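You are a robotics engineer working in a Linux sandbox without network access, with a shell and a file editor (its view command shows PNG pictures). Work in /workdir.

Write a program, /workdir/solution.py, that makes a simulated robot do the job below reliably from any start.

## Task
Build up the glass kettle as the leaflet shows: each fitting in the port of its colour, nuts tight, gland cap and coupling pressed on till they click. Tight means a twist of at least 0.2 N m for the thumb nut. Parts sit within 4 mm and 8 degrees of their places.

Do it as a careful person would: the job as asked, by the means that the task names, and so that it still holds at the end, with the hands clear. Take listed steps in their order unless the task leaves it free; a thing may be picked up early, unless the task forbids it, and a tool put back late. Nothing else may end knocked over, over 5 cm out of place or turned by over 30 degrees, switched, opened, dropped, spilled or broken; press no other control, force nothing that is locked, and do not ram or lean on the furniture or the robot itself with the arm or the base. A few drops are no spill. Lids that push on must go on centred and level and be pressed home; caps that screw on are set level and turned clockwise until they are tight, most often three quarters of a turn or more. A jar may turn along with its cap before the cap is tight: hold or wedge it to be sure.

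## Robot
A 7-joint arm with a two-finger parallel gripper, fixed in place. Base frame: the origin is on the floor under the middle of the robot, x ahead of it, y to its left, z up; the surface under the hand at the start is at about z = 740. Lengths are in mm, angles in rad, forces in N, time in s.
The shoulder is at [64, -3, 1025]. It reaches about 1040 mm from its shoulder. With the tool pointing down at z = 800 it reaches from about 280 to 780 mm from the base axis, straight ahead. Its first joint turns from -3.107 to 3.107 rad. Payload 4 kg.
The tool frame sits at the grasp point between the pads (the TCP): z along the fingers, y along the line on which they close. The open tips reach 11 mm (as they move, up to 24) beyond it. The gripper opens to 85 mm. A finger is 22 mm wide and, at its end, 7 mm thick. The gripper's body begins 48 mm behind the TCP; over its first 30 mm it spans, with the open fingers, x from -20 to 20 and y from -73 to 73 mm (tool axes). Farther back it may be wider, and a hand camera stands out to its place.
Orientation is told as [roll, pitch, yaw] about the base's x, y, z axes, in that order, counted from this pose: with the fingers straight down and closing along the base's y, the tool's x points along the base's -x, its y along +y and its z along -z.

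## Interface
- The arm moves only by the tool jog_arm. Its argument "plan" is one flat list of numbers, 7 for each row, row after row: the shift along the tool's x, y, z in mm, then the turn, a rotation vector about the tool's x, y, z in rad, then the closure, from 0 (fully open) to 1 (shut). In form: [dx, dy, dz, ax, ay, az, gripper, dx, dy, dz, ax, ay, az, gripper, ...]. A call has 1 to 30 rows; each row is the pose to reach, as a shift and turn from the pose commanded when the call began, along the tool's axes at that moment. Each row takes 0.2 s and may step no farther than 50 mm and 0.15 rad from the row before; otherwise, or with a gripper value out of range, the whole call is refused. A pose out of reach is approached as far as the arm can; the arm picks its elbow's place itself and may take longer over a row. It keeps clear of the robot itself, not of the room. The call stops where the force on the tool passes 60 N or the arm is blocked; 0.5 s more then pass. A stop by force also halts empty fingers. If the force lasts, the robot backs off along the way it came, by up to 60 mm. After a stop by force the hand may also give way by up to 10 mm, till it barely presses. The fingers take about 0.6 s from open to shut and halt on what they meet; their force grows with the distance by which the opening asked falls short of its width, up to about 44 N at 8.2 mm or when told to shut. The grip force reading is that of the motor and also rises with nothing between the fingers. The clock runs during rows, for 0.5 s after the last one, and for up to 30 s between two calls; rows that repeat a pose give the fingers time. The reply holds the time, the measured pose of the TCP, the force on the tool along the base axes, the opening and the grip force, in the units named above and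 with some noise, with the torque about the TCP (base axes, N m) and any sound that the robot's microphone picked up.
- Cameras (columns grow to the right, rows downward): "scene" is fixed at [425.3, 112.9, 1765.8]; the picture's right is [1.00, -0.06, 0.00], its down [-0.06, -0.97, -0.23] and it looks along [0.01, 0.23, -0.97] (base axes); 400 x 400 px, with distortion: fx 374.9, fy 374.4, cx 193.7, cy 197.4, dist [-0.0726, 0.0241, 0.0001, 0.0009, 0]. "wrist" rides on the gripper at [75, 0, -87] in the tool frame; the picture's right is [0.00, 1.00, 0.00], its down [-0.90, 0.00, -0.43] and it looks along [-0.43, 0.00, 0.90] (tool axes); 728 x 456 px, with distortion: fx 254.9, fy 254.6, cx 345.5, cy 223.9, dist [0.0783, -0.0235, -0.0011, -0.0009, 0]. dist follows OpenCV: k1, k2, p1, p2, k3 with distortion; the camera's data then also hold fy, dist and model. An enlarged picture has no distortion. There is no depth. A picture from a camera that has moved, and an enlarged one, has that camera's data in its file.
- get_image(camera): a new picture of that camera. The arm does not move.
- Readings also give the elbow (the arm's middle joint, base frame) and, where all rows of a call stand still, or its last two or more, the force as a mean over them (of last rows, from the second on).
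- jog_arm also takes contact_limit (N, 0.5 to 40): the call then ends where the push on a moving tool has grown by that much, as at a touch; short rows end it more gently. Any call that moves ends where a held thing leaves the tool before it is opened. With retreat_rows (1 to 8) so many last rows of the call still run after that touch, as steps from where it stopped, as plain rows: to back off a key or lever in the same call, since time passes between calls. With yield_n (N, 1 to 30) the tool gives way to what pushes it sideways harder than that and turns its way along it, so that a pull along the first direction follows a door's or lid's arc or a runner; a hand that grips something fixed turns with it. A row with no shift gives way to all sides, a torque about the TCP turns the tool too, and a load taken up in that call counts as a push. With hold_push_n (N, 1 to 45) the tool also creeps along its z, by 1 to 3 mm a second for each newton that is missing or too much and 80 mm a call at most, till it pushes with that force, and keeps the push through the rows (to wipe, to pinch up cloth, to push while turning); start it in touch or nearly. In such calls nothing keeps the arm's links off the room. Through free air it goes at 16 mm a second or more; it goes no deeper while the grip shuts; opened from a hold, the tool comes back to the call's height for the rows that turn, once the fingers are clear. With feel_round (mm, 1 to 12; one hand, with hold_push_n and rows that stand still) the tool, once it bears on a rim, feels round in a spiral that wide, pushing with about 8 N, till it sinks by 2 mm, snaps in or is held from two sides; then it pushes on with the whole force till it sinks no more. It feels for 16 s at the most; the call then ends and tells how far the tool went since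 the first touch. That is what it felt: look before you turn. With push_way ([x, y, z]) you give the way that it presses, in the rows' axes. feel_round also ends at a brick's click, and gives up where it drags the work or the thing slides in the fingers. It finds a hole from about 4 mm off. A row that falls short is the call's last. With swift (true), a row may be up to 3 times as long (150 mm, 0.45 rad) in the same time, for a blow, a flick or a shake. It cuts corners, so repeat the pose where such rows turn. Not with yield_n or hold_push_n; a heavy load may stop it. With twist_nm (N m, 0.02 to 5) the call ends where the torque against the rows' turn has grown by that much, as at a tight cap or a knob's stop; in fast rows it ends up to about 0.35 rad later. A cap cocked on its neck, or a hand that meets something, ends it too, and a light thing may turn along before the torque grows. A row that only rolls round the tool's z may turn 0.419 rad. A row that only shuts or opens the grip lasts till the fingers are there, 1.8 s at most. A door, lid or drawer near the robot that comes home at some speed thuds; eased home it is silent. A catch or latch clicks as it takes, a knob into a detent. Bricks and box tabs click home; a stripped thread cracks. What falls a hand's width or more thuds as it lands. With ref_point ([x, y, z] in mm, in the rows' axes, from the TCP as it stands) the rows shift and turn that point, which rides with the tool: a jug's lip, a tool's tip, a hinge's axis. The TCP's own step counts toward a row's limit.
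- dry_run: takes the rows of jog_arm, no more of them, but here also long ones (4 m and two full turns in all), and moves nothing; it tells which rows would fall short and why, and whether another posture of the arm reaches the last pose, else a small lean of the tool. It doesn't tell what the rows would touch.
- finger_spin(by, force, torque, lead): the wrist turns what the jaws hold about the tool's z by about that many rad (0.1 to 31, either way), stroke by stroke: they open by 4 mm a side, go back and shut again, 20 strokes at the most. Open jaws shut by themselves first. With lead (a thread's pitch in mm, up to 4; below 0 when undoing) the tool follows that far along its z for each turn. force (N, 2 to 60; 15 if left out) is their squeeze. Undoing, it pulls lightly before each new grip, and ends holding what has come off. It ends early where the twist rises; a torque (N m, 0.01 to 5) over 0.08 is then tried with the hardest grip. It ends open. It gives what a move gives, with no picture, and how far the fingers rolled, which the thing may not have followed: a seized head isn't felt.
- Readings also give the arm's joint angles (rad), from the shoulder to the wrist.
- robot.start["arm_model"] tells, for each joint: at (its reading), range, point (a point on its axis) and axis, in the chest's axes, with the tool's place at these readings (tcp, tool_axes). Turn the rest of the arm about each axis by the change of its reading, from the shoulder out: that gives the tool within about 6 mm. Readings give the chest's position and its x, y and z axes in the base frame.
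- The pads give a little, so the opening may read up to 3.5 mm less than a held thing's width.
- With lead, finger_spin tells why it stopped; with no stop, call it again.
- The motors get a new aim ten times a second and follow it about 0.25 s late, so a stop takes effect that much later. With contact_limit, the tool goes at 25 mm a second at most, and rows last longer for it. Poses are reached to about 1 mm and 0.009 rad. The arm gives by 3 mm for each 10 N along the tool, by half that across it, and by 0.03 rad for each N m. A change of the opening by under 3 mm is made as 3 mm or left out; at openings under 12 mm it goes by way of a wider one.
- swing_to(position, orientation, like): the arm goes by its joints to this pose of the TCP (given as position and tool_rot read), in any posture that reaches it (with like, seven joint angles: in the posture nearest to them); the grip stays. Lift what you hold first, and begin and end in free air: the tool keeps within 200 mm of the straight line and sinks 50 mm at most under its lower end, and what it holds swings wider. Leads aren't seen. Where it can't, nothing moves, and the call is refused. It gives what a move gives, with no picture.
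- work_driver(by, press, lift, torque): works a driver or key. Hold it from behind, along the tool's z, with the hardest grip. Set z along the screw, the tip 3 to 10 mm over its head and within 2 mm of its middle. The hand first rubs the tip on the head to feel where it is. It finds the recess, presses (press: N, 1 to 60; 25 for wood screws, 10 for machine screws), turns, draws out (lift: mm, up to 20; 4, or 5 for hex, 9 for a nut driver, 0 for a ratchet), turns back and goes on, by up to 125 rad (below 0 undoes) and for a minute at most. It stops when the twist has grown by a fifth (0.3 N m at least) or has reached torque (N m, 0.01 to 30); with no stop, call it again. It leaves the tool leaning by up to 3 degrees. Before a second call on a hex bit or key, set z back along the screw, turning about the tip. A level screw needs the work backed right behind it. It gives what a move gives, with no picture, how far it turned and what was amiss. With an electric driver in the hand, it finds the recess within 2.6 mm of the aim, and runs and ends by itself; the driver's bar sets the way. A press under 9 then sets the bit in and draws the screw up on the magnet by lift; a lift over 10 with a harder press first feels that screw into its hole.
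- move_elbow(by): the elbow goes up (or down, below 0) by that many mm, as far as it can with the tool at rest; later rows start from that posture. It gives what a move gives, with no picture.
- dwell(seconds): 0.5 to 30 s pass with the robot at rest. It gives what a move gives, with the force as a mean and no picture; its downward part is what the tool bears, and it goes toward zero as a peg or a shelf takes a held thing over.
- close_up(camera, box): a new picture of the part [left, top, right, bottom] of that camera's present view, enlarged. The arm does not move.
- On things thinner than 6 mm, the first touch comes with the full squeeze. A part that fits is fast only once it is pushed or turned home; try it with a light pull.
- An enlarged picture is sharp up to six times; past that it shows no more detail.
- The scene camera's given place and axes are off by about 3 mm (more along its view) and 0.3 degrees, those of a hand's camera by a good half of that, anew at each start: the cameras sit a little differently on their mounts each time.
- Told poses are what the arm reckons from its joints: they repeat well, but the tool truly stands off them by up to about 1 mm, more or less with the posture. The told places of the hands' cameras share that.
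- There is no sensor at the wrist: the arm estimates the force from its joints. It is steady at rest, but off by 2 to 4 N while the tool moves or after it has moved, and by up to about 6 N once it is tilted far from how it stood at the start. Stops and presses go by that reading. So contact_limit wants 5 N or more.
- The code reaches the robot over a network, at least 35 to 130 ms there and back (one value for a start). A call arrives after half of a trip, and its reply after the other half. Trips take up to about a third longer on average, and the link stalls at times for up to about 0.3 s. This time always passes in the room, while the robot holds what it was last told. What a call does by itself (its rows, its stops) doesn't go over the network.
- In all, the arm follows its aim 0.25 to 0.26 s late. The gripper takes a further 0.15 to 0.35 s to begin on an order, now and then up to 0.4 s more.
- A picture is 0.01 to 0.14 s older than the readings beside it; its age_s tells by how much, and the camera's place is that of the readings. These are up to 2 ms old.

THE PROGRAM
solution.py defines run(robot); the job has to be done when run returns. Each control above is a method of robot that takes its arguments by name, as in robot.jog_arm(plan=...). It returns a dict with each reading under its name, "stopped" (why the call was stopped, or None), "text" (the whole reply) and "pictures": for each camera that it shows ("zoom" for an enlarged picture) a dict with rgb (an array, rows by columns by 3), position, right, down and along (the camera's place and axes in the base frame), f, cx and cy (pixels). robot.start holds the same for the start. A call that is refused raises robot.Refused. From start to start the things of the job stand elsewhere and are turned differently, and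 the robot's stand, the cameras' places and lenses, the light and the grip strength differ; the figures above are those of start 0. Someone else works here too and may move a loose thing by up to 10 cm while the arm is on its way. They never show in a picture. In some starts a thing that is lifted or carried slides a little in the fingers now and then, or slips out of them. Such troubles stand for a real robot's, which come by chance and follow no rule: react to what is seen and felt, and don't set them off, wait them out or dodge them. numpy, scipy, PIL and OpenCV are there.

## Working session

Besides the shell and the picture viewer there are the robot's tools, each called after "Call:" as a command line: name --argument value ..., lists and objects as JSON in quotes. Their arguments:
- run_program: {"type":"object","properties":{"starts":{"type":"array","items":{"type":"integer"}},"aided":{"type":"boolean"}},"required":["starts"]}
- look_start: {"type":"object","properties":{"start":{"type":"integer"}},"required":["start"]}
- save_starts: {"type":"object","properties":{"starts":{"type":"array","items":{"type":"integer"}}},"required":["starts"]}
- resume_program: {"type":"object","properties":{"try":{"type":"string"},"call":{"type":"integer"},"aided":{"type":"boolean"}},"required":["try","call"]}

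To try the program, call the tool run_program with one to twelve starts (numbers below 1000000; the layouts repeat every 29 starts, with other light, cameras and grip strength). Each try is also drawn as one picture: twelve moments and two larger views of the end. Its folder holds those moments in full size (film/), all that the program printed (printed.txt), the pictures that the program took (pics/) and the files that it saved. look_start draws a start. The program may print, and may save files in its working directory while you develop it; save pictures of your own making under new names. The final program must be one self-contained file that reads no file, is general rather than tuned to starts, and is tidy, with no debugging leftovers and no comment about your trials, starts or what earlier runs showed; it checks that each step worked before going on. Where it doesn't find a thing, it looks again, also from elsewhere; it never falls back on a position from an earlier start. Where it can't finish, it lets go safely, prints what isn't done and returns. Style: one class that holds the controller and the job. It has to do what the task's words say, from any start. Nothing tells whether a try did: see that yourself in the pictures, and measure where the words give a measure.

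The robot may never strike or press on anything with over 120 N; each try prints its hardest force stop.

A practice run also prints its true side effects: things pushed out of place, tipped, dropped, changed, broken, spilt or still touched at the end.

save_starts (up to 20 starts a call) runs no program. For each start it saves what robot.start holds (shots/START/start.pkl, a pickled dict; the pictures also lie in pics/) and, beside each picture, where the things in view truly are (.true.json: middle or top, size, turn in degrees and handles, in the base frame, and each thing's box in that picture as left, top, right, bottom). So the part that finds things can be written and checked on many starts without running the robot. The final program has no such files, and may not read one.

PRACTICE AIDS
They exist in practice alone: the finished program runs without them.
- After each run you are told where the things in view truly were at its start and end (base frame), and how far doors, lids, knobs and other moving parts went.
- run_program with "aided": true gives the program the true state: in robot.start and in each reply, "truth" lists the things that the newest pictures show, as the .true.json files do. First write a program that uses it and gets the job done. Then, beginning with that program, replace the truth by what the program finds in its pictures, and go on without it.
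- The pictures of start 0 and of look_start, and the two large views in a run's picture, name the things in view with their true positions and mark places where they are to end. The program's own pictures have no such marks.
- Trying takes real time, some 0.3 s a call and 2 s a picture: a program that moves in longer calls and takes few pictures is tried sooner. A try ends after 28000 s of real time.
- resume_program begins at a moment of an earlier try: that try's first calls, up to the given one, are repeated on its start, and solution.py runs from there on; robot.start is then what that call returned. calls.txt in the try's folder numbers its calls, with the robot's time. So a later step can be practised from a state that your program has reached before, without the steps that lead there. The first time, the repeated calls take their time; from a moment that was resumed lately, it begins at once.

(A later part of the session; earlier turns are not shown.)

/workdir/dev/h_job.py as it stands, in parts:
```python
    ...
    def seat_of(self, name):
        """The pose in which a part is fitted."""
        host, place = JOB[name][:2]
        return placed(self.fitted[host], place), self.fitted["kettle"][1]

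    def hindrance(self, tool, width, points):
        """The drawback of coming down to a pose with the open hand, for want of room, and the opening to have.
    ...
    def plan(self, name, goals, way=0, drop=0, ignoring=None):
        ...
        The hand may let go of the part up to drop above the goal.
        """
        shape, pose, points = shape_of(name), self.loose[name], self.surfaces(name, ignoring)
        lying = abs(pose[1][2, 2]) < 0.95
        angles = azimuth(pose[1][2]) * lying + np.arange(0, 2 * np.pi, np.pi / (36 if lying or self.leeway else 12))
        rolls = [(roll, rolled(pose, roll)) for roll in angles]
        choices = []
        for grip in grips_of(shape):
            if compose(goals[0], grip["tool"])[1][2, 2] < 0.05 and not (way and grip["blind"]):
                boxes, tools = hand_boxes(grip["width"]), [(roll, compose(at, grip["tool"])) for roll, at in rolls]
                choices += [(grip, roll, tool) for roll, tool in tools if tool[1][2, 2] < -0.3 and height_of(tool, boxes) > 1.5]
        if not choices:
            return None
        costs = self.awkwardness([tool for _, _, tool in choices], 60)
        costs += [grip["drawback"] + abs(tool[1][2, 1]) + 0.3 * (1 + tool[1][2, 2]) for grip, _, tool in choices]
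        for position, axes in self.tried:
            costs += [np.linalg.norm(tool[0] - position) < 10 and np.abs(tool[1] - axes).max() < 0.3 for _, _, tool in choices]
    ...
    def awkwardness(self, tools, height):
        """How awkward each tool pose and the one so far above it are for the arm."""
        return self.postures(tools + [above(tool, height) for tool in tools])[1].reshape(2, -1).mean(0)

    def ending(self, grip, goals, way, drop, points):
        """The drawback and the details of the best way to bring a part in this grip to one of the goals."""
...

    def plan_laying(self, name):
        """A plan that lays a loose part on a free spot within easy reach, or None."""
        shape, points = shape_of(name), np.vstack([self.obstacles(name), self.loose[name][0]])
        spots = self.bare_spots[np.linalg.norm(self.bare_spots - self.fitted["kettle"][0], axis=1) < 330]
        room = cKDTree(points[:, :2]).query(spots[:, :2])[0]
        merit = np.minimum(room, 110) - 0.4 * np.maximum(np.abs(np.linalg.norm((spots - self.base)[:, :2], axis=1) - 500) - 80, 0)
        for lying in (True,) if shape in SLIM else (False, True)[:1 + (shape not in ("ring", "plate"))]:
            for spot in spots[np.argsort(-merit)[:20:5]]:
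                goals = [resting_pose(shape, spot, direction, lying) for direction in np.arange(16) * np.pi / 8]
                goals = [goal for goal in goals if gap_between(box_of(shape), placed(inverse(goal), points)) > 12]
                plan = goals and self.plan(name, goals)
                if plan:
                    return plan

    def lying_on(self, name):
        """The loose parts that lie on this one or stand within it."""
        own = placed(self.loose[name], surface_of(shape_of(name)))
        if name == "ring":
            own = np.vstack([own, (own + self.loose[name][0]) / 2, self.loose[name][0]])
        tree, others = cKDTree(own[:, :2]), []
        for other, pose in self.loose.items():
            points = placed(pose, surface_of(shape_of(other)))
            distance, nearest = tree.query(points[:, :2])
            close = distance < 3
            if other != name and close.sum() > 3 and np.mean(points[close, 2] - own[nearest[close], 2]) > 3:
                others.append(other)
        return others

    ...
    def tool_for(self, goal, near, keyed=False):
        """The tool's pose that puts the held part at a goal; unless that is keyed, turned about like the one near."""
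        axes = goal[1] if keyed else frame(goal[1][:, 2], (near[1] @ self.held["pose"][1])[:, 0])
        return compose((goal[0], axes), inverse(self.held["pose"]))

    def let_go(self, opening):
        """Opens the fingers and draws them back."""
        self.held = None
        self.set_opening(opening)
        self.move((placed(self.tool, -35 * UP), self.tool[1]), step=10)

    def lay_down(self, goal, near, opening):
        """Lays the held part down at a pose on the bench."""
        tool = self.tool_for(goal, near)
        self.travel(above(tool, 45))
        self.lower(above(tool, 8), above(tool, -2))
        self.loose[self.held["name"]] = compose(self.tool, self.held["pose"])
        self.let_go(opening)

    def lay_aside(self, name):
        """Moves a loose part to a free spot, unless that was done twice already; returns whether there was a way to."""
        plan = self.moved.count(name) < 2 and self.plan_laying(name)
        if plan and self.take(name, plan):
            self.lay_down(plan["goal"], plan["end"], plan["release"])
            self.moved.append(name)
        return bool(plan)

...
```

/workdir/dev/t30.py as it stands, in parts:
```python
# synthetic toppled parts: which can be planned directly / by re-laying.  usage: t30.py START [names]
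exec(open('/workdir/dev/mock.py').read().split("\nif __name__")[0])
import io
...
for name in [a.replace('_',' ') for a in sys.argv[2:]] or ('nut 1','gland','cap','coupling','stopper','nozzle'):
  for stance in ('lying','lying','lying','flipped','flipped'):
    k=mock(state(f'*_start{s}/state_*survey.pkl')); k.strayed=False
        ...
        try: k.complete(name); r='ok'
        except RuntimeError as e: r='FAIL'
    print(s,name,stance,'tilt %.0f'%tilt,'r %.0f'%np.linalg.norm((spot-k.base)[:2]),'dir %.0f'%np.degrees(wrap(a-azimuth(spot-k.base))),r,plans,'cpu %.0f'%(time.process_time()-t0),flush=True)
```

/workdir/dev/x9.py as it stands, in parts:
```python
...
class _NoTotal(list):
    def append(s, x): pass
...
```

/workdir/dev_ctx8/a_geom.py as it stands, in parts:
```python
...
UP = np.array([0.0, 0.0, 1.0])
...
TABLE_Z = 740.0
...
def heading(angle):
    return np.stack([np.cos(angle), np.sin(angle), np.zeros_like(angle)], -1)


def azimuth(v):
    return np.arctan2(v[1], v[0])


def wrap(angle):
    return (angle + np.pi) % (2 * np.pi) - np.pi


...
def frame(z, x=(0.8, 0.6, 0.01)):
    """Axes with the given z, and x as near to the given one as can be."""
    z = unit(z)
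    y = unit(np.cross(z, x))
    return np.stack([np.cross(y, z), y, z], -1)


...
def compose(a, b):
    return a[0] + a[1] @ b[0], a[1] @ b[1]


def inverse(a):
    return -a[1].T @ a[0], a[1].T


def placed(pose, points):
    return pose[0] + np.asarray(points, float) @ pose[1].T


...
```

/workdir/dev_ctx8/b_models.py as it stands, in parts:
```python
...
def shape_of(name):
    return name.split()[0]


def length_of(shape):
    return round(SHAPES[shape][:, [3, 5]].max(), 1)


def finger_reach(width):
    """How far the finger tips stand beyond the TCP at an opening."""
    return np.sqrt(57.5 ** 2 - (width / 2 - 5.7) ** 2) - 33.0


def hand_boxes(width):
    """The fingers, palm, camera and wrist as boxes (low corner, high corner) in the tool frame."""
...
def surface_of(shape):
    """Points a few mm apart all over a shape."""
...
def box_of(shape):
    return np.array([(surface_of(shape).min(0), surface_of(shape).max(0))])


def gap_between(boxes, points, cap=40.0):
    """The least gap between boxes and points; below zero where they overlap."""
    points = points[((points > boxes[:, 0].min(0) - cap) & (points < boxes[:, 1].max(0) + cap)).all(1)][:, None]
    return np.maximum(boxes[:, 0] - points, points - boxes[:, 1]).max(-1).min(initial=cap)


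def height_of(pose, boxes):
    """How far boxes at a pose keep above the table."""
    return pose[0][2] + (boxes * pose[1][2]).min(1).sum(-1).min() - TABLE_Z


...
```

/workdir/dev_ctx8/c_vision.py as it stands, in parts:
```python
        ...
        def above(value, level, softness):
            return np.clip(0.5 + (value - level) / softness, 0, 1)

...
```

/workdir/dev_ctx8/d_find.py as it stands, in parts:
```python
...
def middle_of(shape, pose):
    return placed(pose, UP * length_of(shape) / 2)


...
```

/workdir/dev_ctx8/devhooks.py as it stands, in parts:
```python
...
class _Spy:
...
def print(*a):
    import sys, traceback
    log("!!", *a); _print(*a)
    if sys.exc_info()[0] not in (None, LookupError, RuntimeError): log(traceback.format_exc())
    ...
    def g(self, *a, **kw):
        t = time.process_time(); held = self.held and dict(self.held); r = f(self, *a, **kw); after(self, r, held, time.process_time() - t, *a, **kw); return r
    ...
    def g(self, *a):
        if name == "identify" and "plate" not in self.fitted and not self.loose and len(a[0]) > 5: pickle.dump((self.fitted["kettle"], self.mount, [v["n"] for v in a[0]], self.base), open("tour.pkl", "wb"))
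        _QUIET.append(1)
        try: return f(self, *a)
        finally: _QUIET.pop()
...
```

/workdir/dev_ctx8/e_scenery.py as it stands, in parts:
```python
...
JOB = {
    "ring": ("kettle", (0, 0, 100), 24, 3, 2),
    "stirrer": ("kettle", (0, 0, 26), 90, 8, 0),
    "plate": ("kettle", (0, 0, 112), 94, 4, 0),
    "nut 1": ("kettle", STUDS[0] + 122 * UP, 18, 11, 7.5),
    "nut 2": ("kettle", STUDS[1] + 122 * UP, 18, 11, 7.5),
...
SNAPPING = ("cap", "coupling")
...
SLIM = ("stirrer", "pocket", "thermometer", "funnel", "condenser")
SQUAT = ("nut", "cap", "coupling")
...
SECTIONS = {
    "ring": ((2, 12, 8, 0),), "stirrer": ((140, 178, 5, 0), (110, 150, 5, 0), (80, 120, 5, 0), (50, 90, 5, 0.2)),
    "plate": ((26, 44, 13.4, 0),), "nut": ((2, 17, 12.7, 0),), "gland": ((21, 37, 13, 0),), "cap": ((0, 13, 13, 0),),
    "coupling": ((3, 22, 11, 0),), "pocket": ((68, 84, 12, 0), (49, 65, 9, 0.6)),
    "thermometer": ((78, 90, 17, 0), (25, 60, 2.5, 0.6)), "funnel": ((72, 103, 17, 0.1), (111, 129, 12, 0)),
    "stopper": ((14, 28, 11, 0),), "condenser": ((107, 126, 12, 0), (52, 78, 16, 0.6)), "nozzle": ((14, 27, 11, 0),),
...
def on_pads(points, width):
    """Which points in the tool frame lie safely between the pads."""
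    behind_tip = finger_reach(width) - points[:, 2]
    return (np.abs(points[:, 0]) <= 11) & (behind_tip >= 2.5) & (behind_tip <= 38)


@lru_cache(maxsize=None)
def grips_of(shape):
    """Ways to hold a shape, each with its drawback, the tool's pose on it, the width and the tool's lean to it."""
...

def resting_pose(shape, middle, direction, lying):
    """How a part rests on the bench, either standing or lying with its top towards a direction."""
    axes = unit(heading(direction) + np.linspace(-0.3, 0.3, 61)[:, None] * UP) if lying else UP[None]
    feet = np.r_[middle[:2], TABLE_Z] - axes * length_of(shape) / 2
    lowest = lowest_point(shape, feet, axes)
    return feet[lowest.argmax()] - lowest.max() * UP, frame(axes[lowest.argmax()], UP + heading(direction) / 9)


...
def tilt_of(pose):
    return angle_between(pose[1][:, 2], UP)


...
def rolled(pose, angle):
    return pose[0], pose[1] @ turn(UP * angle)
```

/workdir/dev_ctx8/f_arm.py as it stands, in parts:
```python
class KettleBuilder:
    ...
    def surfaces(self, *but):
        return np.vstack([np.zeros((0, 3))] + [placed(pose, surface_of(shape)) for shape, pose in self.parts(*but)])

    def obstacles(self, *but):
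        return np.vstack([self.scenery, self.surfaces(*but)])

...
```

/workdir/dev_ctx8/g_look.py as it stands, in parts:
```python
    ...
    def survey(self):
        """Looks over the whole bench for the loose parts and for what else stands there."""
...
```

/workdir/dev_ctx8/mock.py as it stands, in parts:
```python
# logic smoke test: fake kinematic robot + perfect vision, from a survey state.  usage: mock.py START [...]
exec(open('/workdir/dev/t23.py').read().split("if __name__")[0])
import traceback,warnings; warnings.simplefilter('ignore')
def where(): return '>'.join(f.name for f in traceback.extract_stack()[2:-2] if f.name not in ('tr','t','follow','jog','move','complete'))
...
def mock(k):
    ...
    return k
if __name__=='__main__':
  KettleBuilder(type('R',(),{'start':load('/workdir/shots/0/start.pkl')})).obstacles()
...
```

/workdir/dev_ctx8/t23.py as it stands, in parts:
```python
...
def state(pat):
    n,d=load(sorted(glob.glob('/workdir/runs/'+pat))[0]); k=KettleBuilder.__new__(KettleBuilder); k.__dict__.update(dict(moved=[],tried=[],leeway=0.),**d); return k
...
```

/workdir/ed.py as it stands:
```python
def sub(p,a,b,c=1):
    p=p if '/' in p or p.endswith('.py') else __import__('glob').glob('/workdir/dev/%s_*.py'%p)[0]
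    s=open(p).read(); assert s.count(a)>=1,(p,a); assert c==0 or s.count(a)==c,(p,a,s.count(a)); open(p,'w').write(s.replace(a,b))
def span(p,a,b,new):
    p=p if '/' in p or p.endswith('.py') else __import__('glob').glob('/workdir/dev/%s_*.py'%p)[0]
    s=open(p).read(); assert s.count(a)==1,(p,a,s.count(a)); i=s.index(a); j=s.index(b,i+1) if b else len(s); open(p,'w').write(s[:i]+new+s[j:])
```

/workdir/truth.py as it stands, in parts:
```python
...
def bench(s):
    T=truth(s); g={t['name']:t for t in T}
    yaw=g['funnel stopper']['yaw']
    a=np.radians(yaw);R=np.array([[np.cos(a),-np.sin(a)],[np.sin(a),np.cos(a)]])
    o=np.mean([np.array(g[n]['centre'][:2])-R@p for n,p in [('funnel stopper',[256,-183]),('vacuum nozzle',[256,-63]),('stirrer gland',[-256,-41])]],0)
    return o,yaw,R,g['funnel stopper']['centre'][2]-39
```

```bash
cd /workdir && python3 - <<'EOF'
from ed import *
span('e','@lru_cache(maxsize=None)\ndef grips_of','def resting_pose','''def footings(shape, section, lean, axis, outward):
    """Places in the tool frame for the foot of a part that is held by a section, each with its drawback."""
    low, high, radius = section
    tip, slim = finger_reach(2 * radius) * UP, shape in SLIM
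    corner, feet = np.array([11 * np.sign(outward[0]), 0, 0]), []
    if lean < (1.6 if slim else 0.8):
        feet += [(tip + np.sin(lean) * (10 * outward - 11 * axis) - (low + rise) * axis, 0.0) for rise in (1.5, 3.5, 5.5)]
    for bite in ((6, 8, 10, 14, 20) if slim else (radius - 2.2, radius + 2)) if lean > (0.3 if slim else 0.6) else ():
        line = tip - corner + bite * outward + np.arange(-40, 40)[:, None] * axis
        middle = line[on_pads(line, 2 * radius)].mean(0)
        places = [(low + high) / 2 + rise for rise in (0, 3.5)]
        if not slim and abs(lean - np.pi / 2) > 0.1:  # the fingers just clear what the part stands on
            places.append((low + 1.0 if lean < 1 else length_of(shape) - 2.0) - (tip + corner - middle) @ axis)
        feet += [(middle - place * axis, 3 / bite - 0.15) for place in places]
    return feet


@lru_cache(maxsize=None)
def grips_of(shape):
    """Ways to hold a shape, each with its drawback, the tool's pose on it and the width."""
    grips, slim = [], shape in SLIM
    leans = np.radians((0, 15, 30, 45, 90, 135) + (60, 75) * slim)
    for (low, high, radius, flaw), lean, side in itertools.product(SECTIONS[shape], leans, (1, -1)):
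        width, axis = 2 * radius, np.array([-side * np.sin(lean), 0, -np.cos(lean)])
        outward = np.array([side * np.cos(lean), 0, -np.sin(lean)])
        for foot, shallow in footings(shape, (low, high, radius), lean, axis, outward) if lean or side > 0 else ():
            touch = on_pads(foot + np.arange(low, high)[:, None] * axis, width).sum()
            part = (foot + [0, 52 * (shape == "ring"), 0], frame(axis, outward))
            free = shape == "ring" or gap_between(hand_boxes(width + 1), placed(part, surface_of(shape))) > 0
            if free and touch >= (5 if slim else 3):
                drawback = flaw + shallow + 5 / min(touch, 18) + (0.4 if slim else 1.0) * lean + 0.3 * (side < 0)
                if shape == "stirrer":  # it is heavy enough to sag in the fingers
                    overhang = abs((finger_reach(width) * UP - foot) @ axis - 82)
                    drawback += overhang * np.sin(lean) * (0.01 + 0.1 * shallow)
                grips.append({"drawback": drawback, "tool": inverse(part), "width": width, "lean": lean,
                              "blind": side < 0 and lean > 0.3 and slim})
    return grips


''')
span('h','    def plan_laying','    def lying_on','''    def plan_laying(self, name):
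        """A plan that sets a loose part on a free spot within easy reach, upright or with its top to the robot."""
        shape, points = shape_of(name), np.vstack([self.obstacles(name), self.loose[name][0]])
        spots = self.bare_spots[np.linalg.norm(self.bare_spots - self.fitted["kettle"][0], axis=1) < 330]
        room = cKDTree(points[:, :2]).query(spots[:, :2])[0]
        remote = np.maximum(np.abs(np.linalg.norm((spots - self.base)[:, :2], axis=1) - 500) - 80, 0)
        spots = spots[np.argsort(0.4 * remote - np.minimum(room, 110))[:30:5]]
        upright = [None] * (shape not in SLIM)
        lying = [(-0.7, 0.0, 0.7), (-1.6, -1.2, 1.2, 1.6), (-2.4, 2.4, np.pi)] * (shape not in ("ring", "plate"))
        for swerves in upright + lying:
            goals = [resting_pose(shape, spot, azimuth(self.base - spot) + swerve, bool(swerves))
                     for spot in spots for swerve in swerves or np.arange(8) * np.pi / 4]
            goals = [goal for goal in goals if gap_between(box_of(shape), placed(inverse(goal), points)) > 12]
            goals += [rolled(goal, np.pi) for goal in goals if swerves]
            plan = goals and self.plan(name, goals, drop=4 * (shape in SQUAT))
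            if plan:
                return plan

''')
sub('h','''            if compose(goals[0], grip["tool"])[1][2, 2] < 0.05 and not (way and grip["blind"]):''','''            steepest = min(compose(goal, grip["tool"])[1][2, 2] for goal in (goals[0], goals[-1]))
            if steepest < 0.05 and not (way and grip["blind"]):''')
sub('h','''    def lay_down(self, goal, near, opening):
        """Lays the held part down at a pose on the bench."""
        tool = self.tool_for(goal, near)
''','''    def lay_down(self, goal, near, opening):
        """Lays the held part down at a pose on the bench."""
        tool = self.tool_for(goal, near)
        tool = above(tool, max(3.0 - height_of(tool, hand_boxes(self.width)), 0))
''')
sub('h','unless that was done twice already','unless that was done thrice already')
sub('h','self.moved.count(name) < 2','self.moved.count(name) < 3')
EOF
python3 - <<'EOF'
exec(open('/workdir/dev/dbg.py').read())
new={s:grips_of(s) for s in SECTIONS}
G={}; exec(''.join(open(f).read() for f in sorted(glob.glob('/workdir/dev_ctx8/[a-e]_*.py'))),G)
for s in SECTIONS:
    o=G['grips_of'](s); key=lambda g:(round(g['drawback'],3),)+tuple(g['tool'][0].round(2))+tuple(g['tool'][1].round(2).ravel())
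    A,B=set(map(key,o)),set(map(key,new[s])); print(s,len(A),len(B),len(A&B))
EOF
sed -n '/def resting_pose/,/^def standing/p' dev/e_*.py
```

```text
ring 41 30 9
stirrer 574 574 574
plate 29 29 21
nut 57 53 17
gland 59 53 19
cap 51 49 11
coupling 61 53 21
pocket 171 171 171
thermometer 252 252 252
funnel 262 262 262
stopper 53 51 13
condenser 245 245 245
nozzle 51 47 11
def resting_pose(shape, middle, direction, lying):
    """How a part rests on the bench, either standing or lying with its top towards a direction."""
    axes = unit(heading(direction) + np.linspace(-0.3, 0.3, 61)[:, None] * UP) if lying else UP[None]
    feet = np.r_[middle[:2], TABLE_Z] - axes * length_of(shape) / 2
    lowest = lowest_point(shape, feet, axes)
    return feet[lowest.argmax()] - lowest.max() * UP, frame(axes[lowest.argmax()], UP + heading(direction) / 9)


def standing(pose):
```

```bash
cd /workdir && python3 - <<'EOF'
from ed import *
sub('h','''            goals += [rolled(goal, np.pi) for goal in goals if swerves]
''','')
sub('h','''            steepest = min(compose(goal, grip["tool"])[1][2, 2] for goal in (goals[0], goals[-1]))
            if steepest < 0.05 and not (way and grip["blind"]):''','''            if compose(goals[0], grip["tool"])[1][2, 2] < 0.05 and not (way and grip["blind"]):''')
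EOF
(OMP_NUM_THREADS=1 timeout 550 python3 dev/t30.py 99 nut_1 gland cap > /tmp/m1.txt 2>&1 & OMP_NUM_THREADS=1 timeout 550 python3 dev/t30.py 99 coupling stopper nozzle > /tmp/m2.txt 2>&1; wait); cat /tmp/m1.txt /tmp/m2.txt | cut -c1-200
```

```text
99 nut 1 lying tilt 90 r 707 dir 173 FAIL ['nut c3.1 l90 t90'] cpu 4
99 nut 1 lying tilt 90 r 626 dir 165 ok ['nut c5.0 l45 t0'] cpu 1
99 nut 1 lying tilt 90 r 696 dir -173 FAIL ['nut c2.8 l90 t90'] cpu 3
99 nut 1 flipped tilt 180 r 720 dir 177 FAIL ['nut c5.2 l135 t90', 'nut c2.6 l90 t90'] cpu 5
99 nut 1 flipped tilt 180 r 618 dir 162 FAIL [] cpu 9
99 gland lying tilt 90 r 523 dir 143 FAIL [] cpu 3
99 gland lying tilt 90 r 381 dir -58 FAIL [] cpu 3
99 gland lying tilt 90 r 656 dir 23 FAIL ['gla c2.5 l90 t90'] cpu 3
99 gland flipped tilt 180 r 658 dir 122 FAIL ['gla c5.3 l135 t90'] cpu 2
99 gland flipped tilt 180 r 549 dir 32 FAIL ['gla c6.0 l135 t90'] cpu 3
99 cap lying tilt 90 r 685 dir -70 FAIL ['cap c4.5 l135 t90'] cpu 3
99 cap lying tilt 90 r 553 dir 112 FAIL ['cap c2.3 l90 t90'] cpu 3
99 cap lying tilt 90 r 626 dir -19 FAIL ['cap c2.7 l90 t90'] cpu 2
99 cap flipped tilt 180 r 654 dir 76 FAIL [] cpu 13
99 cap flipped tilt 180 r 562 dir 141 FAIL [] cpu 14
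99 coupling lying tilt 90 r 707 dir 173 ok ['cou c3.4 l90 t0'] cpu 4
99 coupling lying tilt 90 r 626 dir 165 ok ['cou c3.7 l45 t0'] cpu 1
99 coupling lying tilt 90 r 696 dir -173 ok ['cou c3.0 l90 t0'] cpu 3
99 coupling flipped tilt 180 r 720 dir 177 ok ['cou c4.6 l135 t90', 'cou c3.3 l90 t0'] cpu 2
99 coupling flipped tilt 180 r 618 dir 162 FAIL [] cpu 9
99 stopper lying tilt 73 r 523 dir 143 FAIL ['sto c2.5 l90 t73'] cpu 3
99 stopper lying tilt 73 r 381 dir -58 FAIL ['sto c6.2 l135 t73', 'sto c5.5 l135 t73', 'sto c5.3 l135 t73'] cpu 3
99 stopper lying tilt 73 r 656 dir 23 FAIL ['sto c2.3 l90 t73'] cpu 2
99 stopper flipped tilt 180 r 658 dir 122 FAIL ['sto c6.4 l135 t73', 'sto c5.3 l135 t73', 'sto c5.3 l135 t73'] cpu 3
99 stopper flipped tilt 180 r 549 dir 32 FAIL ['sto c5.9 l135 t73', 'sto c5.3 l135 t73', 'sto c5.3 l135 t73'] cpu 4
99 nozzle lying tilt 90 r 685 dir -70 FAIL ['noz c3.5 l90 t90'] cpu 2
99 nozzle lying tilt 90 r 553 dir 112 FAIL ['noz c2.3 l90 t90'] cpu 2
99 nozzle lying tilt 90 r 626 dir -19 FAIL ['noz c2.7 l90 t90'] cpu 2
99 nozzle flipped tilt 180 r 654 dir 76 FAIL ['noz c3.3 l135 t90'] cpu 3
99 nozzle flipped tilt 180 r 562 dir 141 FAIL ['noz c3.8 l135 t90'] cpu 3
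```

```bash
cd /workdir && sed -i "s/except RuntimeError as e: r='FAIL'/except RuntimeError as e: r='FAIL '+out.getvalue()[14:70].strip()/" dev/t30.py && sed -i "s/for stance in ('lying','lying','lying','flipped','flipped')/for stance in __import__('os').environ.get('ST','lying lying lying flipped flipped').split()/" dev/t30.py && ST="lying lying lying" OMP_NUM_THREADS=1 timeout 550 python3 dev/t30.py 99 gland nozzle | cut -c1-200
```

```text
99 gland lying tilt 90 r 707 dir 173 FAIL there is no way to take the gland. [] cpu 3
99 gland lying tilt 90 r 626 dir 165 ok ['gla c4.5 l45 t0'] cpu 1
99 gland lying tilt 90 r 696 dir -173 FAIL there is no way to take the gland. ['gla c2.7 l90 t90'] cpu 4
99 nozzle lying tilt 90 r 720 dir 177 FAIL there is no way to take the nozzle. [] cpu 1
99 nozzle lying tilt 90 r 618 dir 162 FAIL there is no way to take the nozzle. [] cpu 2
99 nozzle lying tilt 90 r 523 dir 143 FAIL there is no way to take the nozzle. ['noz c2.5 l90 t90'] cpu 3
```

```bash
cd /workdir && cat > /tmp/a.py <<'EOF'
exec(open('/workdir/dev/mock.py').read().split("\nif __name__")[0])
name='gland'; k=mock(state('*_start99/state_*survey.pkl'))
for n in list(JOB)[:list(JOB).index(name)]: k.loose.pop(n,None); k.fitted[n]=k.seat_of(n)
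K=k.fitted['kettle'][0]; print('kettle',K,np.linalg.norm(K[:2]))
k.scenery=k.scenery[:0]; k.loose={}
for r in (400,500,600,700):
  spot=k.base+r*heading(azimuth(K)-1.2); row=[]
  for d in np.radians(np.arange(0,181,30)):
    k.loose[name]=resting_pose(name,spot,azimuth(k.base-spot)+d,True)
    ch=[(g,compose(k.loose[name],g['tool'])) for g in grips_of(name) if abs(g['lean']-np.pi/4)<.01]
    ch=[(g,t) for g,t in ch if height_of(t,hand_boxes(g['width']))>1.5]
    aw=k.awkwardness([t for g,t in ch],60); h=[k.hindrance(t,g['width'],k.surfaces(name))[0] for g,t in ch]
    side=np.array([np.sign(inverse(g['tool'])[1][0,2]) for g,t in ch])
    row.append('%d/%d/%d,%d'%(len(ch),np.isfinite(h).sum(),(np.isfinite(aw+h)&(side<0)).sum(),(np.isfinite(aw+h)&(side>0)).sum()))
  print(r,row)
g,t=ch[0]; print(height_of(t,hand_boxes(26)[8:]),[round(height_of(t,b[None]),1) for b in hand_boxes(26)])
g,t=ch[-1]; print(height_of(t,hand_boxes(26)[8:]),[round(height_of(t,b[None]),1) for b in hand_boxes(26)])
EOF
python3 /tmp/a.py
```

```text
kettle [443.36  339.105 740.   ] 558.1756587647244
400 ['6/6/0,0', '6/6/0,0', '6/6/0,3', '6/6/3,3', '6/6/3,3', '6/6/3,3', '6/6/0,3']
500 ['6/6/0,0', '6/6/0,3', '6/6/3,3', '6/6/3,3', '6/6/3,3', '6/6/0,0', '6/6/0,0']
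600 ['6/6/0,0', '6/6/3,3', '6/6/3,3', '6/6/3,3', '6/6/0,0', '6/6/0,0', '6/6/0,0']
700 ['6/6/0,0', '6/6/3,3', '6/6/3,3', '6/6/0,0', '6/6/0,0', '6/6/0,0', '6/6/0,0']
46.772282391453814 [np.float64(2.2), np.float64(2.2), np.float64(7.9), np.float64(7.9), np.float64(26.9), np.float64(26.9), np.float64(29.4), np.float64(29.4), np.float64(46.8), np.float64(72.9), np.float64(47.5), np.float64(113.2), np.float64(149.3), np.float64(162.7)]
17.073797581618805 [np.float64(2.2), np.float64(2.2), np.float64(7.9), np.float64(7.9), np.float64(26.9), np.float64(26.9), np.float64(29.4), np.float64(29.4), np.float64(46.8), np.float64(72.9), np.float64(107.6), np.float64(17.1), np.float64(69.4), np.float64(162.7)]
```

```bash
cd /workdir && python3 - <<'EOF'
from ed import *
sub('h','[(-0.7, 0.0, 0.7), (-1.6, -1.2, 1.2, 1.6), (-2.4, 2.4, np.pi)]','[(-1.5, -1.1, 1.1, 1.5), (-2.6, -2.0, -0.5, 0.5, 2.0, 2.6)]')
sub('h','upright or with its top to the robot."""','upright or else lying crosswise."""')
EOF
(OMP_NUM_THREADS=1 timeout 550 python3 dev/t30.py 99 nut_1 gland cap > /tmp/m1.txt 2>&1 & OMP_NUM_THREADS=1 timeout 550 python3 dev/t30.py 99 coupling stopper nozzle > /tmp/m2.txt 2>&1; wait); cat /tmp/m1.txt /tmp/m2.txt | sed 's/there is no way.*the [a-z 1]*\.//' | cut -c4-200
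```

```text
nut 1 lying tilt 90 r 707 dir 173 FAIL  ['nut c3.1 l90 t90'] cpu 3
nut 1 lying tilt 90 r 626 dir 165 ok ['nut c5.0 l45 t0'] cpu 1
nut 1 lying tilt 90 r 696 dir -173 FAIL  ['nut c2.8 l90 t90'] cpu 3
nut 1 flipped tilt 180 r 720 dir 177 FAIL  ['nut c6.4 l135 t90'] cpu 3
nut 1 flipped tilt 180 r 618 dir 162 FAIL  [] cpu 6
gland lying tilt 90 r 523 dir 143 FAIL  [] cpu 2
gland lying tilt 90 r 381 dir -58 FAIL  [] cpu 3
gland lying tilt 90 r 656 dir 23 FAIL  ['gla c2.5 l90 t90'] cpu 3
gland flipped tilt 180 r 658 dir 122 FAIL  ['gla c3.9 l135 t90'] cpu 2
gland flipped tilt 180 r 549 dir 32 FAIL  ['gla c4.5 l135 t90'] cpu 3
cap lying tilt 90 r 685 dir -70 FAIL  ['cap c4.6 l135 t90'] cpu 3
cap lying tilt 90 r 553 dir 112 FAIL  ['cap c2.4 l90 t90'] cpu 3
cap lying tilt 90 r 626 dir -19 FAIL  ['cap c2.7 l90 t90'] cpu 3
cap flipped tilt 180 r 654 dir 76 FAIL  [] cpu 9
cap flipped tilt 180 r 562 dir 141 FAIL  [] cpu 10
coupling lying tilt 90 r 707 dir 173 ok ['cou c3.4 l90 t0'] cpu 3
coupling lying tilt 90 r 626 dir 165 ok ['cou c3.7 l45 t0'] cpu 1
coupling lying tilt 90 r 696 dir -173 ok ['cou c3.0 l90 t0'] cpu 3
coupling flipped tilt 180 r 720 dir 177 ok ['cou c4.6 l135 t90', 'cou c2.2 l45 t0'] cpu 2
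coupling flipped tilt 180 r 618 dir 162 FAIL  [] cpu 7
stopper lying tilt 73 r 523 dir 143 ok ['sto c2.5 l90 t73', 'sto c2.2 l45 t0'] cpu 2
stopper lying tilt 73 r 381 dir -58 ok ['sto c6.1 l135 t73', 'sto c3.3 l45 t0', 'sto c1.0 l0 t0'] cpu 5
stopper lying tilt 73 r 656 dir 23 FAIL  ['sto c2.4 l90 t73'] cpu 4
stopper flipped tilt 180 r 658 dir 122 FAIL  ['sto c5.7 l135 t73', 'sto c4.6 l135 t73', 'sto c4.4 l135 t73'] cpu 10
stopper flipped tilt 180 r 549 dir 32 FAIL  ['sto c5.5 l135 t73', 'sto c4.3 l135 t73', 'sto c5.0 l135 t73'] cpu 11
nozzle lying tilt 90 r 685 dir -70 FAIL  ['noz c3.5 l90 t90'] cpu 2
nozzle lying tilt 90 r 553 dir 112 FAIL  ['noz c2.4 l90 t90'] cpu 2
nozzle lying tilt 90 r 626 dir -19 FAIL  ['noz c2.7 l90 t90'] cpu 2
nozzle flipped tilt 180 r 654 dir 76 FAIL  ['noz c3.4 l135 t90'] cpu 2
nozzle flipped tilt 180 r 562 dir 141 FAIL  ['noz c3.9 l135 t90'] cpu 4
```

```bash
cd /workdir && python3 - <<'EOF'
from ed import *
sub('e','(radius - 2.2, radius + 2)','(radius - 2.7, radius + 1)')
sub('e','length_of(shape) - 2.0)','length_of(shape) - 2.7)')
sub('h','''        self.loose[self.held["name"]] = compose(self.tool, self.held["pose"])
        self.let_go(opening)''','''        self.loose[self.held["name"]] = (goal[0], self.tool[1] @ self.held["pose"][1])
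        self.let_go(opening)''')
EOF
cat > /tmp/a.py <<'EOF'
exec(open('/workdir/dev/mock.py').read().split("\nif __name__")[0])
for shape in ('nut','gland','cap','coupling','stopper','nozzle'):
    print(shape)
    for g in grips_of(shape):
        o,a=inverse(g['tool'])
        if g['lean']>.7 and a[0,2]<0 and abs(g['lean']-1.57)>.1:
            ly=resting_pose(shape,np.zeros(3),0,True); h=height_of(compose(ly,g['tool']),hand_boxes(g['width']))
            up=height_of(compose((TABLE_Z*UP,np.eye(3)),g['tool']),hand_boxes(g['width'])); dn=height_of(compose(((TABLE_Z+length_of(shape))*UP,frame(-UP)),g['tool']),hand_boxes(g['width']))
            if h>-2.5 and max(up,dn)>-2.5: print('  lean %.0f db %.1f  lying %.1f standing %.1f'%(np.degrees(g['lean']),g['drawback'],h,max(up,dn)))
EOF
python3 /tmp/a.py
(OMP_NUM_THREADS=1 timeout 550 python3 dev/t30.py 99 nut_1 gland cap > /tmp/m1.txt 2>&1 & OMP_NUM_THREADS=1 timeout 550 python3 dev/t30.py 99 coupling stopper nozzle > /tmp/m2.txt 2>&1; wait); cat /tmp/m1.txt /tmp/m2.txt | sed 's/there is no way.*the [a-z 1]*\.//' | cut -c4-200 | grep FAIL
```

```text
nut
  lean 45 db 1.3  lying -2.4 standing 3.5
  lean 45 db 1.5  lying -2.4 standing 5.5
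  lean 45 db 1.8  lying -2.4 standing 7.5
  lean 45 db 2.2  lying 2.4 standing 3.0
  lean 45 db 1.5  lying -1.3 standing 3.0
  lean 135 db 3.8  lying 2.4 standing 2.7
  lean 135 db 3.1  lying -1.3 standing 2.7
gland
  lean 45 db 1.3  lying -1.8 standing 22.5
  lean 45 db 1.4  lying -1.8 standing 24.5
  lean 45 db 1.6  lying -1.8 standing 26.5
  lean 45 db 1.2  lying 2.7 standing 11.4
  lean 45 db 1.3  lying 2.7 standing 14.9
  lean 45 db 1.8  lying 2.7 standing 22.0
  lean 45 db 1.2  lying -1.0 standing 11.4
  lean 45 db 1.2  lying -1.0 standing 14.9
  lean 45 db 1.4  lying -1.0 standing 22.0
  lean 135 db 2.8  lying 2.7 standing -0.6
  lean 135 db 2.9  lying 2.7 standing 2.7
  lean 135 db 2.7  lying -1.0 standing -0.1
  lean 135 db 2.7  lying -1.0 standing 2.7
cap
  lean 45 db 1.5  lying -1.8 standing 1.5
  lean 45 db 1.8  lying -1.8 standing 3.5
  lean 45 db 2.5  lying -1.8 standing 5.5
  lean 45 db 2.6  lying 2.7 standing 1.0
  lean 45 db 1.7  lying -1.0 standing 1.0
  lean 135 db 4.2  lying 2.7 standing 2.7
  lean 135 db 3.1  lying -1.0 standing 2.7
coupling
  lean 45 db 1.4  lying 2.7 standing -1.6
  lean 45 db 1.7  lying 2.7 standing 4.0
  lean 45 db 1.2  lying -1.0 standing -1.6
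  lean 45 db 1.4  lying -1.0 standing 4.0
  lean 135 db 3.4  lying 2.7 standing 2.7
  lean 135 db 3.0  lying -1.0 standing 2.7
stopper
  lean 45 db 1.4  lying 1.2 standing 15.5
  lean 45 db 1.6  lying 1.8 standing 17.5
  lean 45 db 2.0  lying 2.4 standing 19.5
  lean 45 db 1.4  lying 4.0 standing 3.4
  lean 45 db 1.5  lying 5.0 standing 6.9
  lean 45 db 1.2  lying 0.5 standing 3.4
  lean 45 db 1.3  lying 1.5 standing 6.9
  lean 45 db 1.9  lying 3.8 standing 15.0
nozzle
  lean 45 db 1.4  lying 2.7 standing 2.9
  lean 45 db 1.6  lying 2.7 standing 6.4
  lean 45 db 1.3  lying -1.0 standing 2.9
  lean 45 db 1.3  lying -1.0 standing 6.4
  lean 45 db 2.1  lying -1.0 standing 15.0
  lean 135 db 3.0  lying 2.7 standing 10.9
  lean 135 db 3.1  lying 2.7 standing 7.4
  lean 135 db 3.8  lying 2.7 standing 2.7
  lean 135 db 2.8  lying -1.0 standing 11.4
  lean 135 db 2.8  lying -1.0 standing 7.9
  lean 135 db 3.1  lying -1.0 standing 2.7
nut 1 lying tilt 90 r 707 dir 173 FAIL  ['nut c3.1 l90 t90', 'nut c2.4 l90 t90', 'nut c2.4 l90 t90'] cpu 7
nut 1 lying tilt 90 r 696 dir -173 FAIL  ['nut c2.7 l90 t90', 'nut c2.4 l90 t90', 'nut c2.4 l90 t90'] cpu 7
nut 1 flipped tilt 180 r 720 dir 177 FAIL  ['nut c5.4 l135 t90', 'nut c4.8 l135 t90', 'nut c3.5 l90 t90'] cpu 10
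nut 1 flipped tilt 180 r 618 dir 162 FAIL  [] cpu 6
gland lying tilt 90 r 523 dir 143 FAIL  [] cpu 2
gland lying tilt 90 r 381 dir -58 FAIL  [] cpu 3
gland lying tilt 90 r 656 dir 23 FAIL  ['gla c2.5 l90 t90', 'gla c2.2 l90 t90', 'gla c2.2 l90 t90'] cpu 7
cap flipped tilt 180 r 654 dir 76 FAIL  [] cpu 9
cap flipped tilt 180 r 562 dir 141 FAIL  [] cpu 9
coupling flipped tilt 180 r 618 dir 162 FAIL  [] cpu 7
nozzle lying tilt 90 r 553 dir 112 FAIL  ['noz c2.4 l90 t90', 'noz c2.4 l90 t90', 'noz c2.4 l90 t90'] cpu 5
nozzle lying tilt 90 r 626 dir -19 FAIL  ['noz c2.7 l90 t90', 'noz c2.3 l90 t90', 'noz c2.3 l90 t90'] cpu 5
```

```bash
cd /workdir && cat > dev/t31.py <<'EOF'
exec(open('/workdir/dev/mock.py').read().split("\nif __name__")[0])
def why(k,name):
    shape,pose=shape_of(name),k.loose[name]; lying=abs(pose[1][2,2])<.95
    print(name,'r %.0f'%np.linalg.norm((pose[0]-k.base)[:2]),'dir %.0f'%np.degrees(wrap(azimuth(pose[1][:,2])-azimuth(k.base-pose[0]))),'nearest',cKDTree(k.obstacles(name)[:,:2]).query(middle_of(shape,pose)[:2])[0].round())
    for lean in sorted({g['lean'] for g in grips_of(shape)}):
        ch=[(g,compose(rolled(pose,r),g['tool'])) for g in grips_of(shape) if g['lean']==lean for r in azimuth(pose[1][2])*lying+np.arange(24)*np.pi/12]
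        ch=[(g,t) for g,t in ch if t[1][2,2]<-.3 and height_of(t,hand_boxes(g['width']))>1.5]
        if not ch: continue
        aw=k.awkwardness([t for g,t in ch],60); h=np.array([k.hindrance(t,g['width'],k.surfaces(name))[0] for g,t in ch])
        ok=[c for c,a in zip(ch,aw+h) if np.isfinite(a)]
        seats=[rolled(above(k.seat_of(name),JOB[name][4]*(name not in SNAPPING)),a) for a in np.arange(24)*np.pi/12]
        e=[k.ending(g,seats,JOB[name][2],0,k.surfaces(name))[0] for g,t in ok[:6]]
        print('  lean %.0f n %d reach %d room %d both %d'%(np.degrees(lean),len(ch),np.isfinite(aw).sum(),np.isfinite(h).sum(),len(ok)),'end',np.round(e,1))
if __name__=='__main__':
  for name,stance in (('nut 1','lying'),('gland','lying'),('nozzle','lying'),('cap','flipped')):
    k=mock(state('*_start99/state_*survey.pkl')); k.strayed=False
    for n in list(JOB)[:list(JOB).index(name)]: k.loose.pop(n,None); k.fitted[n]=k.seat_of(n)
    spots=k.bare_spots[np.linalg.norm(k.bare_spots-k.fitted['kettle'][0],axis=1)<300]; spot=spots[len(spots)//2]; shape=shape_of(name)
    k.loose[name]=resting_pose(shape,spot,azimuth(spot),True) if stance=='lying' else (spot+length_of(shape)*UP,frame(-UP))
    why(k,name); print(k.lay_aside(name)); why(k,name)
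EOF
OMP_NUM_THREADS=1 python3 dev/t31.py
```

```text
Traceback (most recent call last):
  File "/workdir/dev/t31.py", line 20, in <module>
    why(k,name); print(k.lay_aside(name)); why(k,name)
    ~~~^^^^^^^^
  File "/workdir/dev/t31.py", line 4, in why
    print(name,'r %.0f'%np.linalg.norm((pose[0]-k.base)[:2]),'dir %.0f'%np.degrees(wrap(azimuth(pose[1][:,2])-azimuth(k.base-pose[0]))),'nearest',cKDTree(k.obstacles(name)[:,:2]).query(middle_of(shape,pose)[:2])[0].round())
                                                                                                                                                  ^^^^^^^^^^^^^^^^^^^^^^^^^^^^^^^^^^^^^^^^^^^^^^^^^^^^^^^^^^^^^^^^^^^^^^^^^^
AttributeError: 'float' object has no attribute 'round'
```

```bash
cd /workdir && sed -i 's/\[0\].round())/[0]\/\/1)/' dev/t31.py && OMP_NUM_THREADS=1 python3 dev/t31.py
```

```text
nut 1 r 607 dir 178 nearest 38.0
  lean 45 n 6 reach 0 room 0 both 0 end []
  lean 90 n 4 reach 2 room 0 both 0 end []
  lean 135 n 6 reach 0 room 0 both 0 end []
False
nut 1 r 607 dir 178 nearest 38.0
  lean 45 n 6 reach 0 room 0 both 0 end []
  lean 90 n 4 reach 2 room 0 both 0 end []
  lean 135 n 6 reach 0 room 0 both 0 end []
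gland r 593 dir 178 nearest 38.0
  lean 45 n 6 reach 0 room 0 both 0 end []
  lean 90 n 4 reach 2 room 0 both 0 end []
  lean 135 n 6 reach 0 room 0 both 0 end []
False
gland r 593 dir 178 nearest 38.0
  lean 45 n 6 reach 0 room 0 both 0 end []
  lean 90 n 4 reach 2 room 0 both 0 end []
  lean 135 n 6 reach 0 room 0 both 0 end []
nozzle r 591 dir 178 nearest 44.0
  lean 45 n 4 reach 0 room 4 both 0 end []
  lean 90 n 4 reach 2 room 4 both 2 end [inf inf]
  lean 135 n 6 reach 0 room 0 both 0 end []
True
nozzle r 699 dir 61 nearest 104.0
  lean 45 n 4 reach 4 room 4 both 4 end [inf inf inf inf]
  lean 90 n 4 reach 4 room 4 both 4 end [inf inf inf inf]
  lean 135 n 6 reach 0 room 0 both 0 end []
cap r 616 dir -22 nearest 38.0
  lean 135 n 96 reach 55 room 2 both 1 end [inf]
True
cap r 634 dir -85 nearest 75.0
  lean 45 n 6 reach 6 room 3 both 3 end [inf inf 0.4]
  lean 90 n 4 reach 4 room 4 both 4 end [inf inf inf inf]
  lean 135 n 6 reach 6 room 5 both 5 end [inf inf inf inf inf]
```

```bash
cd /workdir && cat > /tmp/a.py <<'EOF'
exec(open('/workdir/dev/t31.py').read().split("\nif __name__")[0])
for name in ('nozzle','nut 1'):
    k=mock(state('*_start99/state_*survey.pkl')); k.strayed=False
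    for n in list(JOB)[:list(JOB).index(name)]: k.loose.pop(n,None); k.fitted[n]=k.seat_of(n)
    shape=shape_of(name); points=k.obstacles(name)
    spots=k.bare_spots[np.linalg.norm(k.bare_spots-k.fitted['kettle'][0],axis=1)<330]
    room=cKDTree(points[:,:2]).query(spots[:,:2])[0]; r=np.linalg.norm((spots-k.base)[:,:2],axis=1)
    o=np.argsort(0.4*np.maximum(np.abs(r-500)-80,0)-np.minimum(room,110))[:30:5]; print(len(spots),np.c_[r[o],room[o]].round().tolist())
    k.loose[name]=resting_pose(shape,spots[o[0]],azimuth(k.base-spots[o[0]])+1.1,True); why(k,name)
    goals=[resting_pose(shape,s,a,False) for s in spots[o[1:]] for a in np.arange(8)*np.pi/4]
    for g in grips_of(shape):
        if abs(g['lean']-np.pi/4)<.01 and height_of(compose(k.loose[name],g['tool']),hand_boxes(g['width']))>1.5:
            T=[compose(x,g['tool']) for x in goals]; aw=k.awkwardness(T,70); h=np.array([k.hindrance(t,g['width'],k.surfaces(name))[0] for t in T]); print(np.isfinite(aw).sum(),np.isfinite(h).sum(),np.isfinite(aw+h).sum())
    p=k.plan_laying(name); print(p and np.degrees(tilt_of(p['goal'])))
EOF
OMP_NUM_THREADS=1 python3 /tmp/a.py
```

```text
154 [[621.0, 97.0], [531.0, 72.0], [637.0, 92.0], [311.0, 132.0], [500.0, 65.0], [416.0, 65.0]]
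nozzle r 633 dir 61 nearest 97.0
  lean 45 n 4 reach 4 room 2 both 2 end [inf inf]
  lean 90 n 4 reach 4 room 4 both 4 end [inf inf inf inf]
  lean 135 n 6 reach 0 room 0 both 0 end []
28 13 7
28 13 7
20 17 6
21 17 7
0.0
154 [[576.0, 74.0], [489.0, 61.0], [585.0, 51.0], [614.0, 61.0], [523.0, 46.0], [531.0, 43.0]]
nut 1 r 580 dir 62 nearest 74.0
  lean 45 n 6 reach 6 room 0 both 0 end []
  lean 90 n 4 reach 4 room 0 both 0 end []
  lean 135 n 6 reach 6 room 0 both 0 end []
29 0 0
29 0 0
29 1 1
20 0 0
20 0 0
23 3 1
None
```

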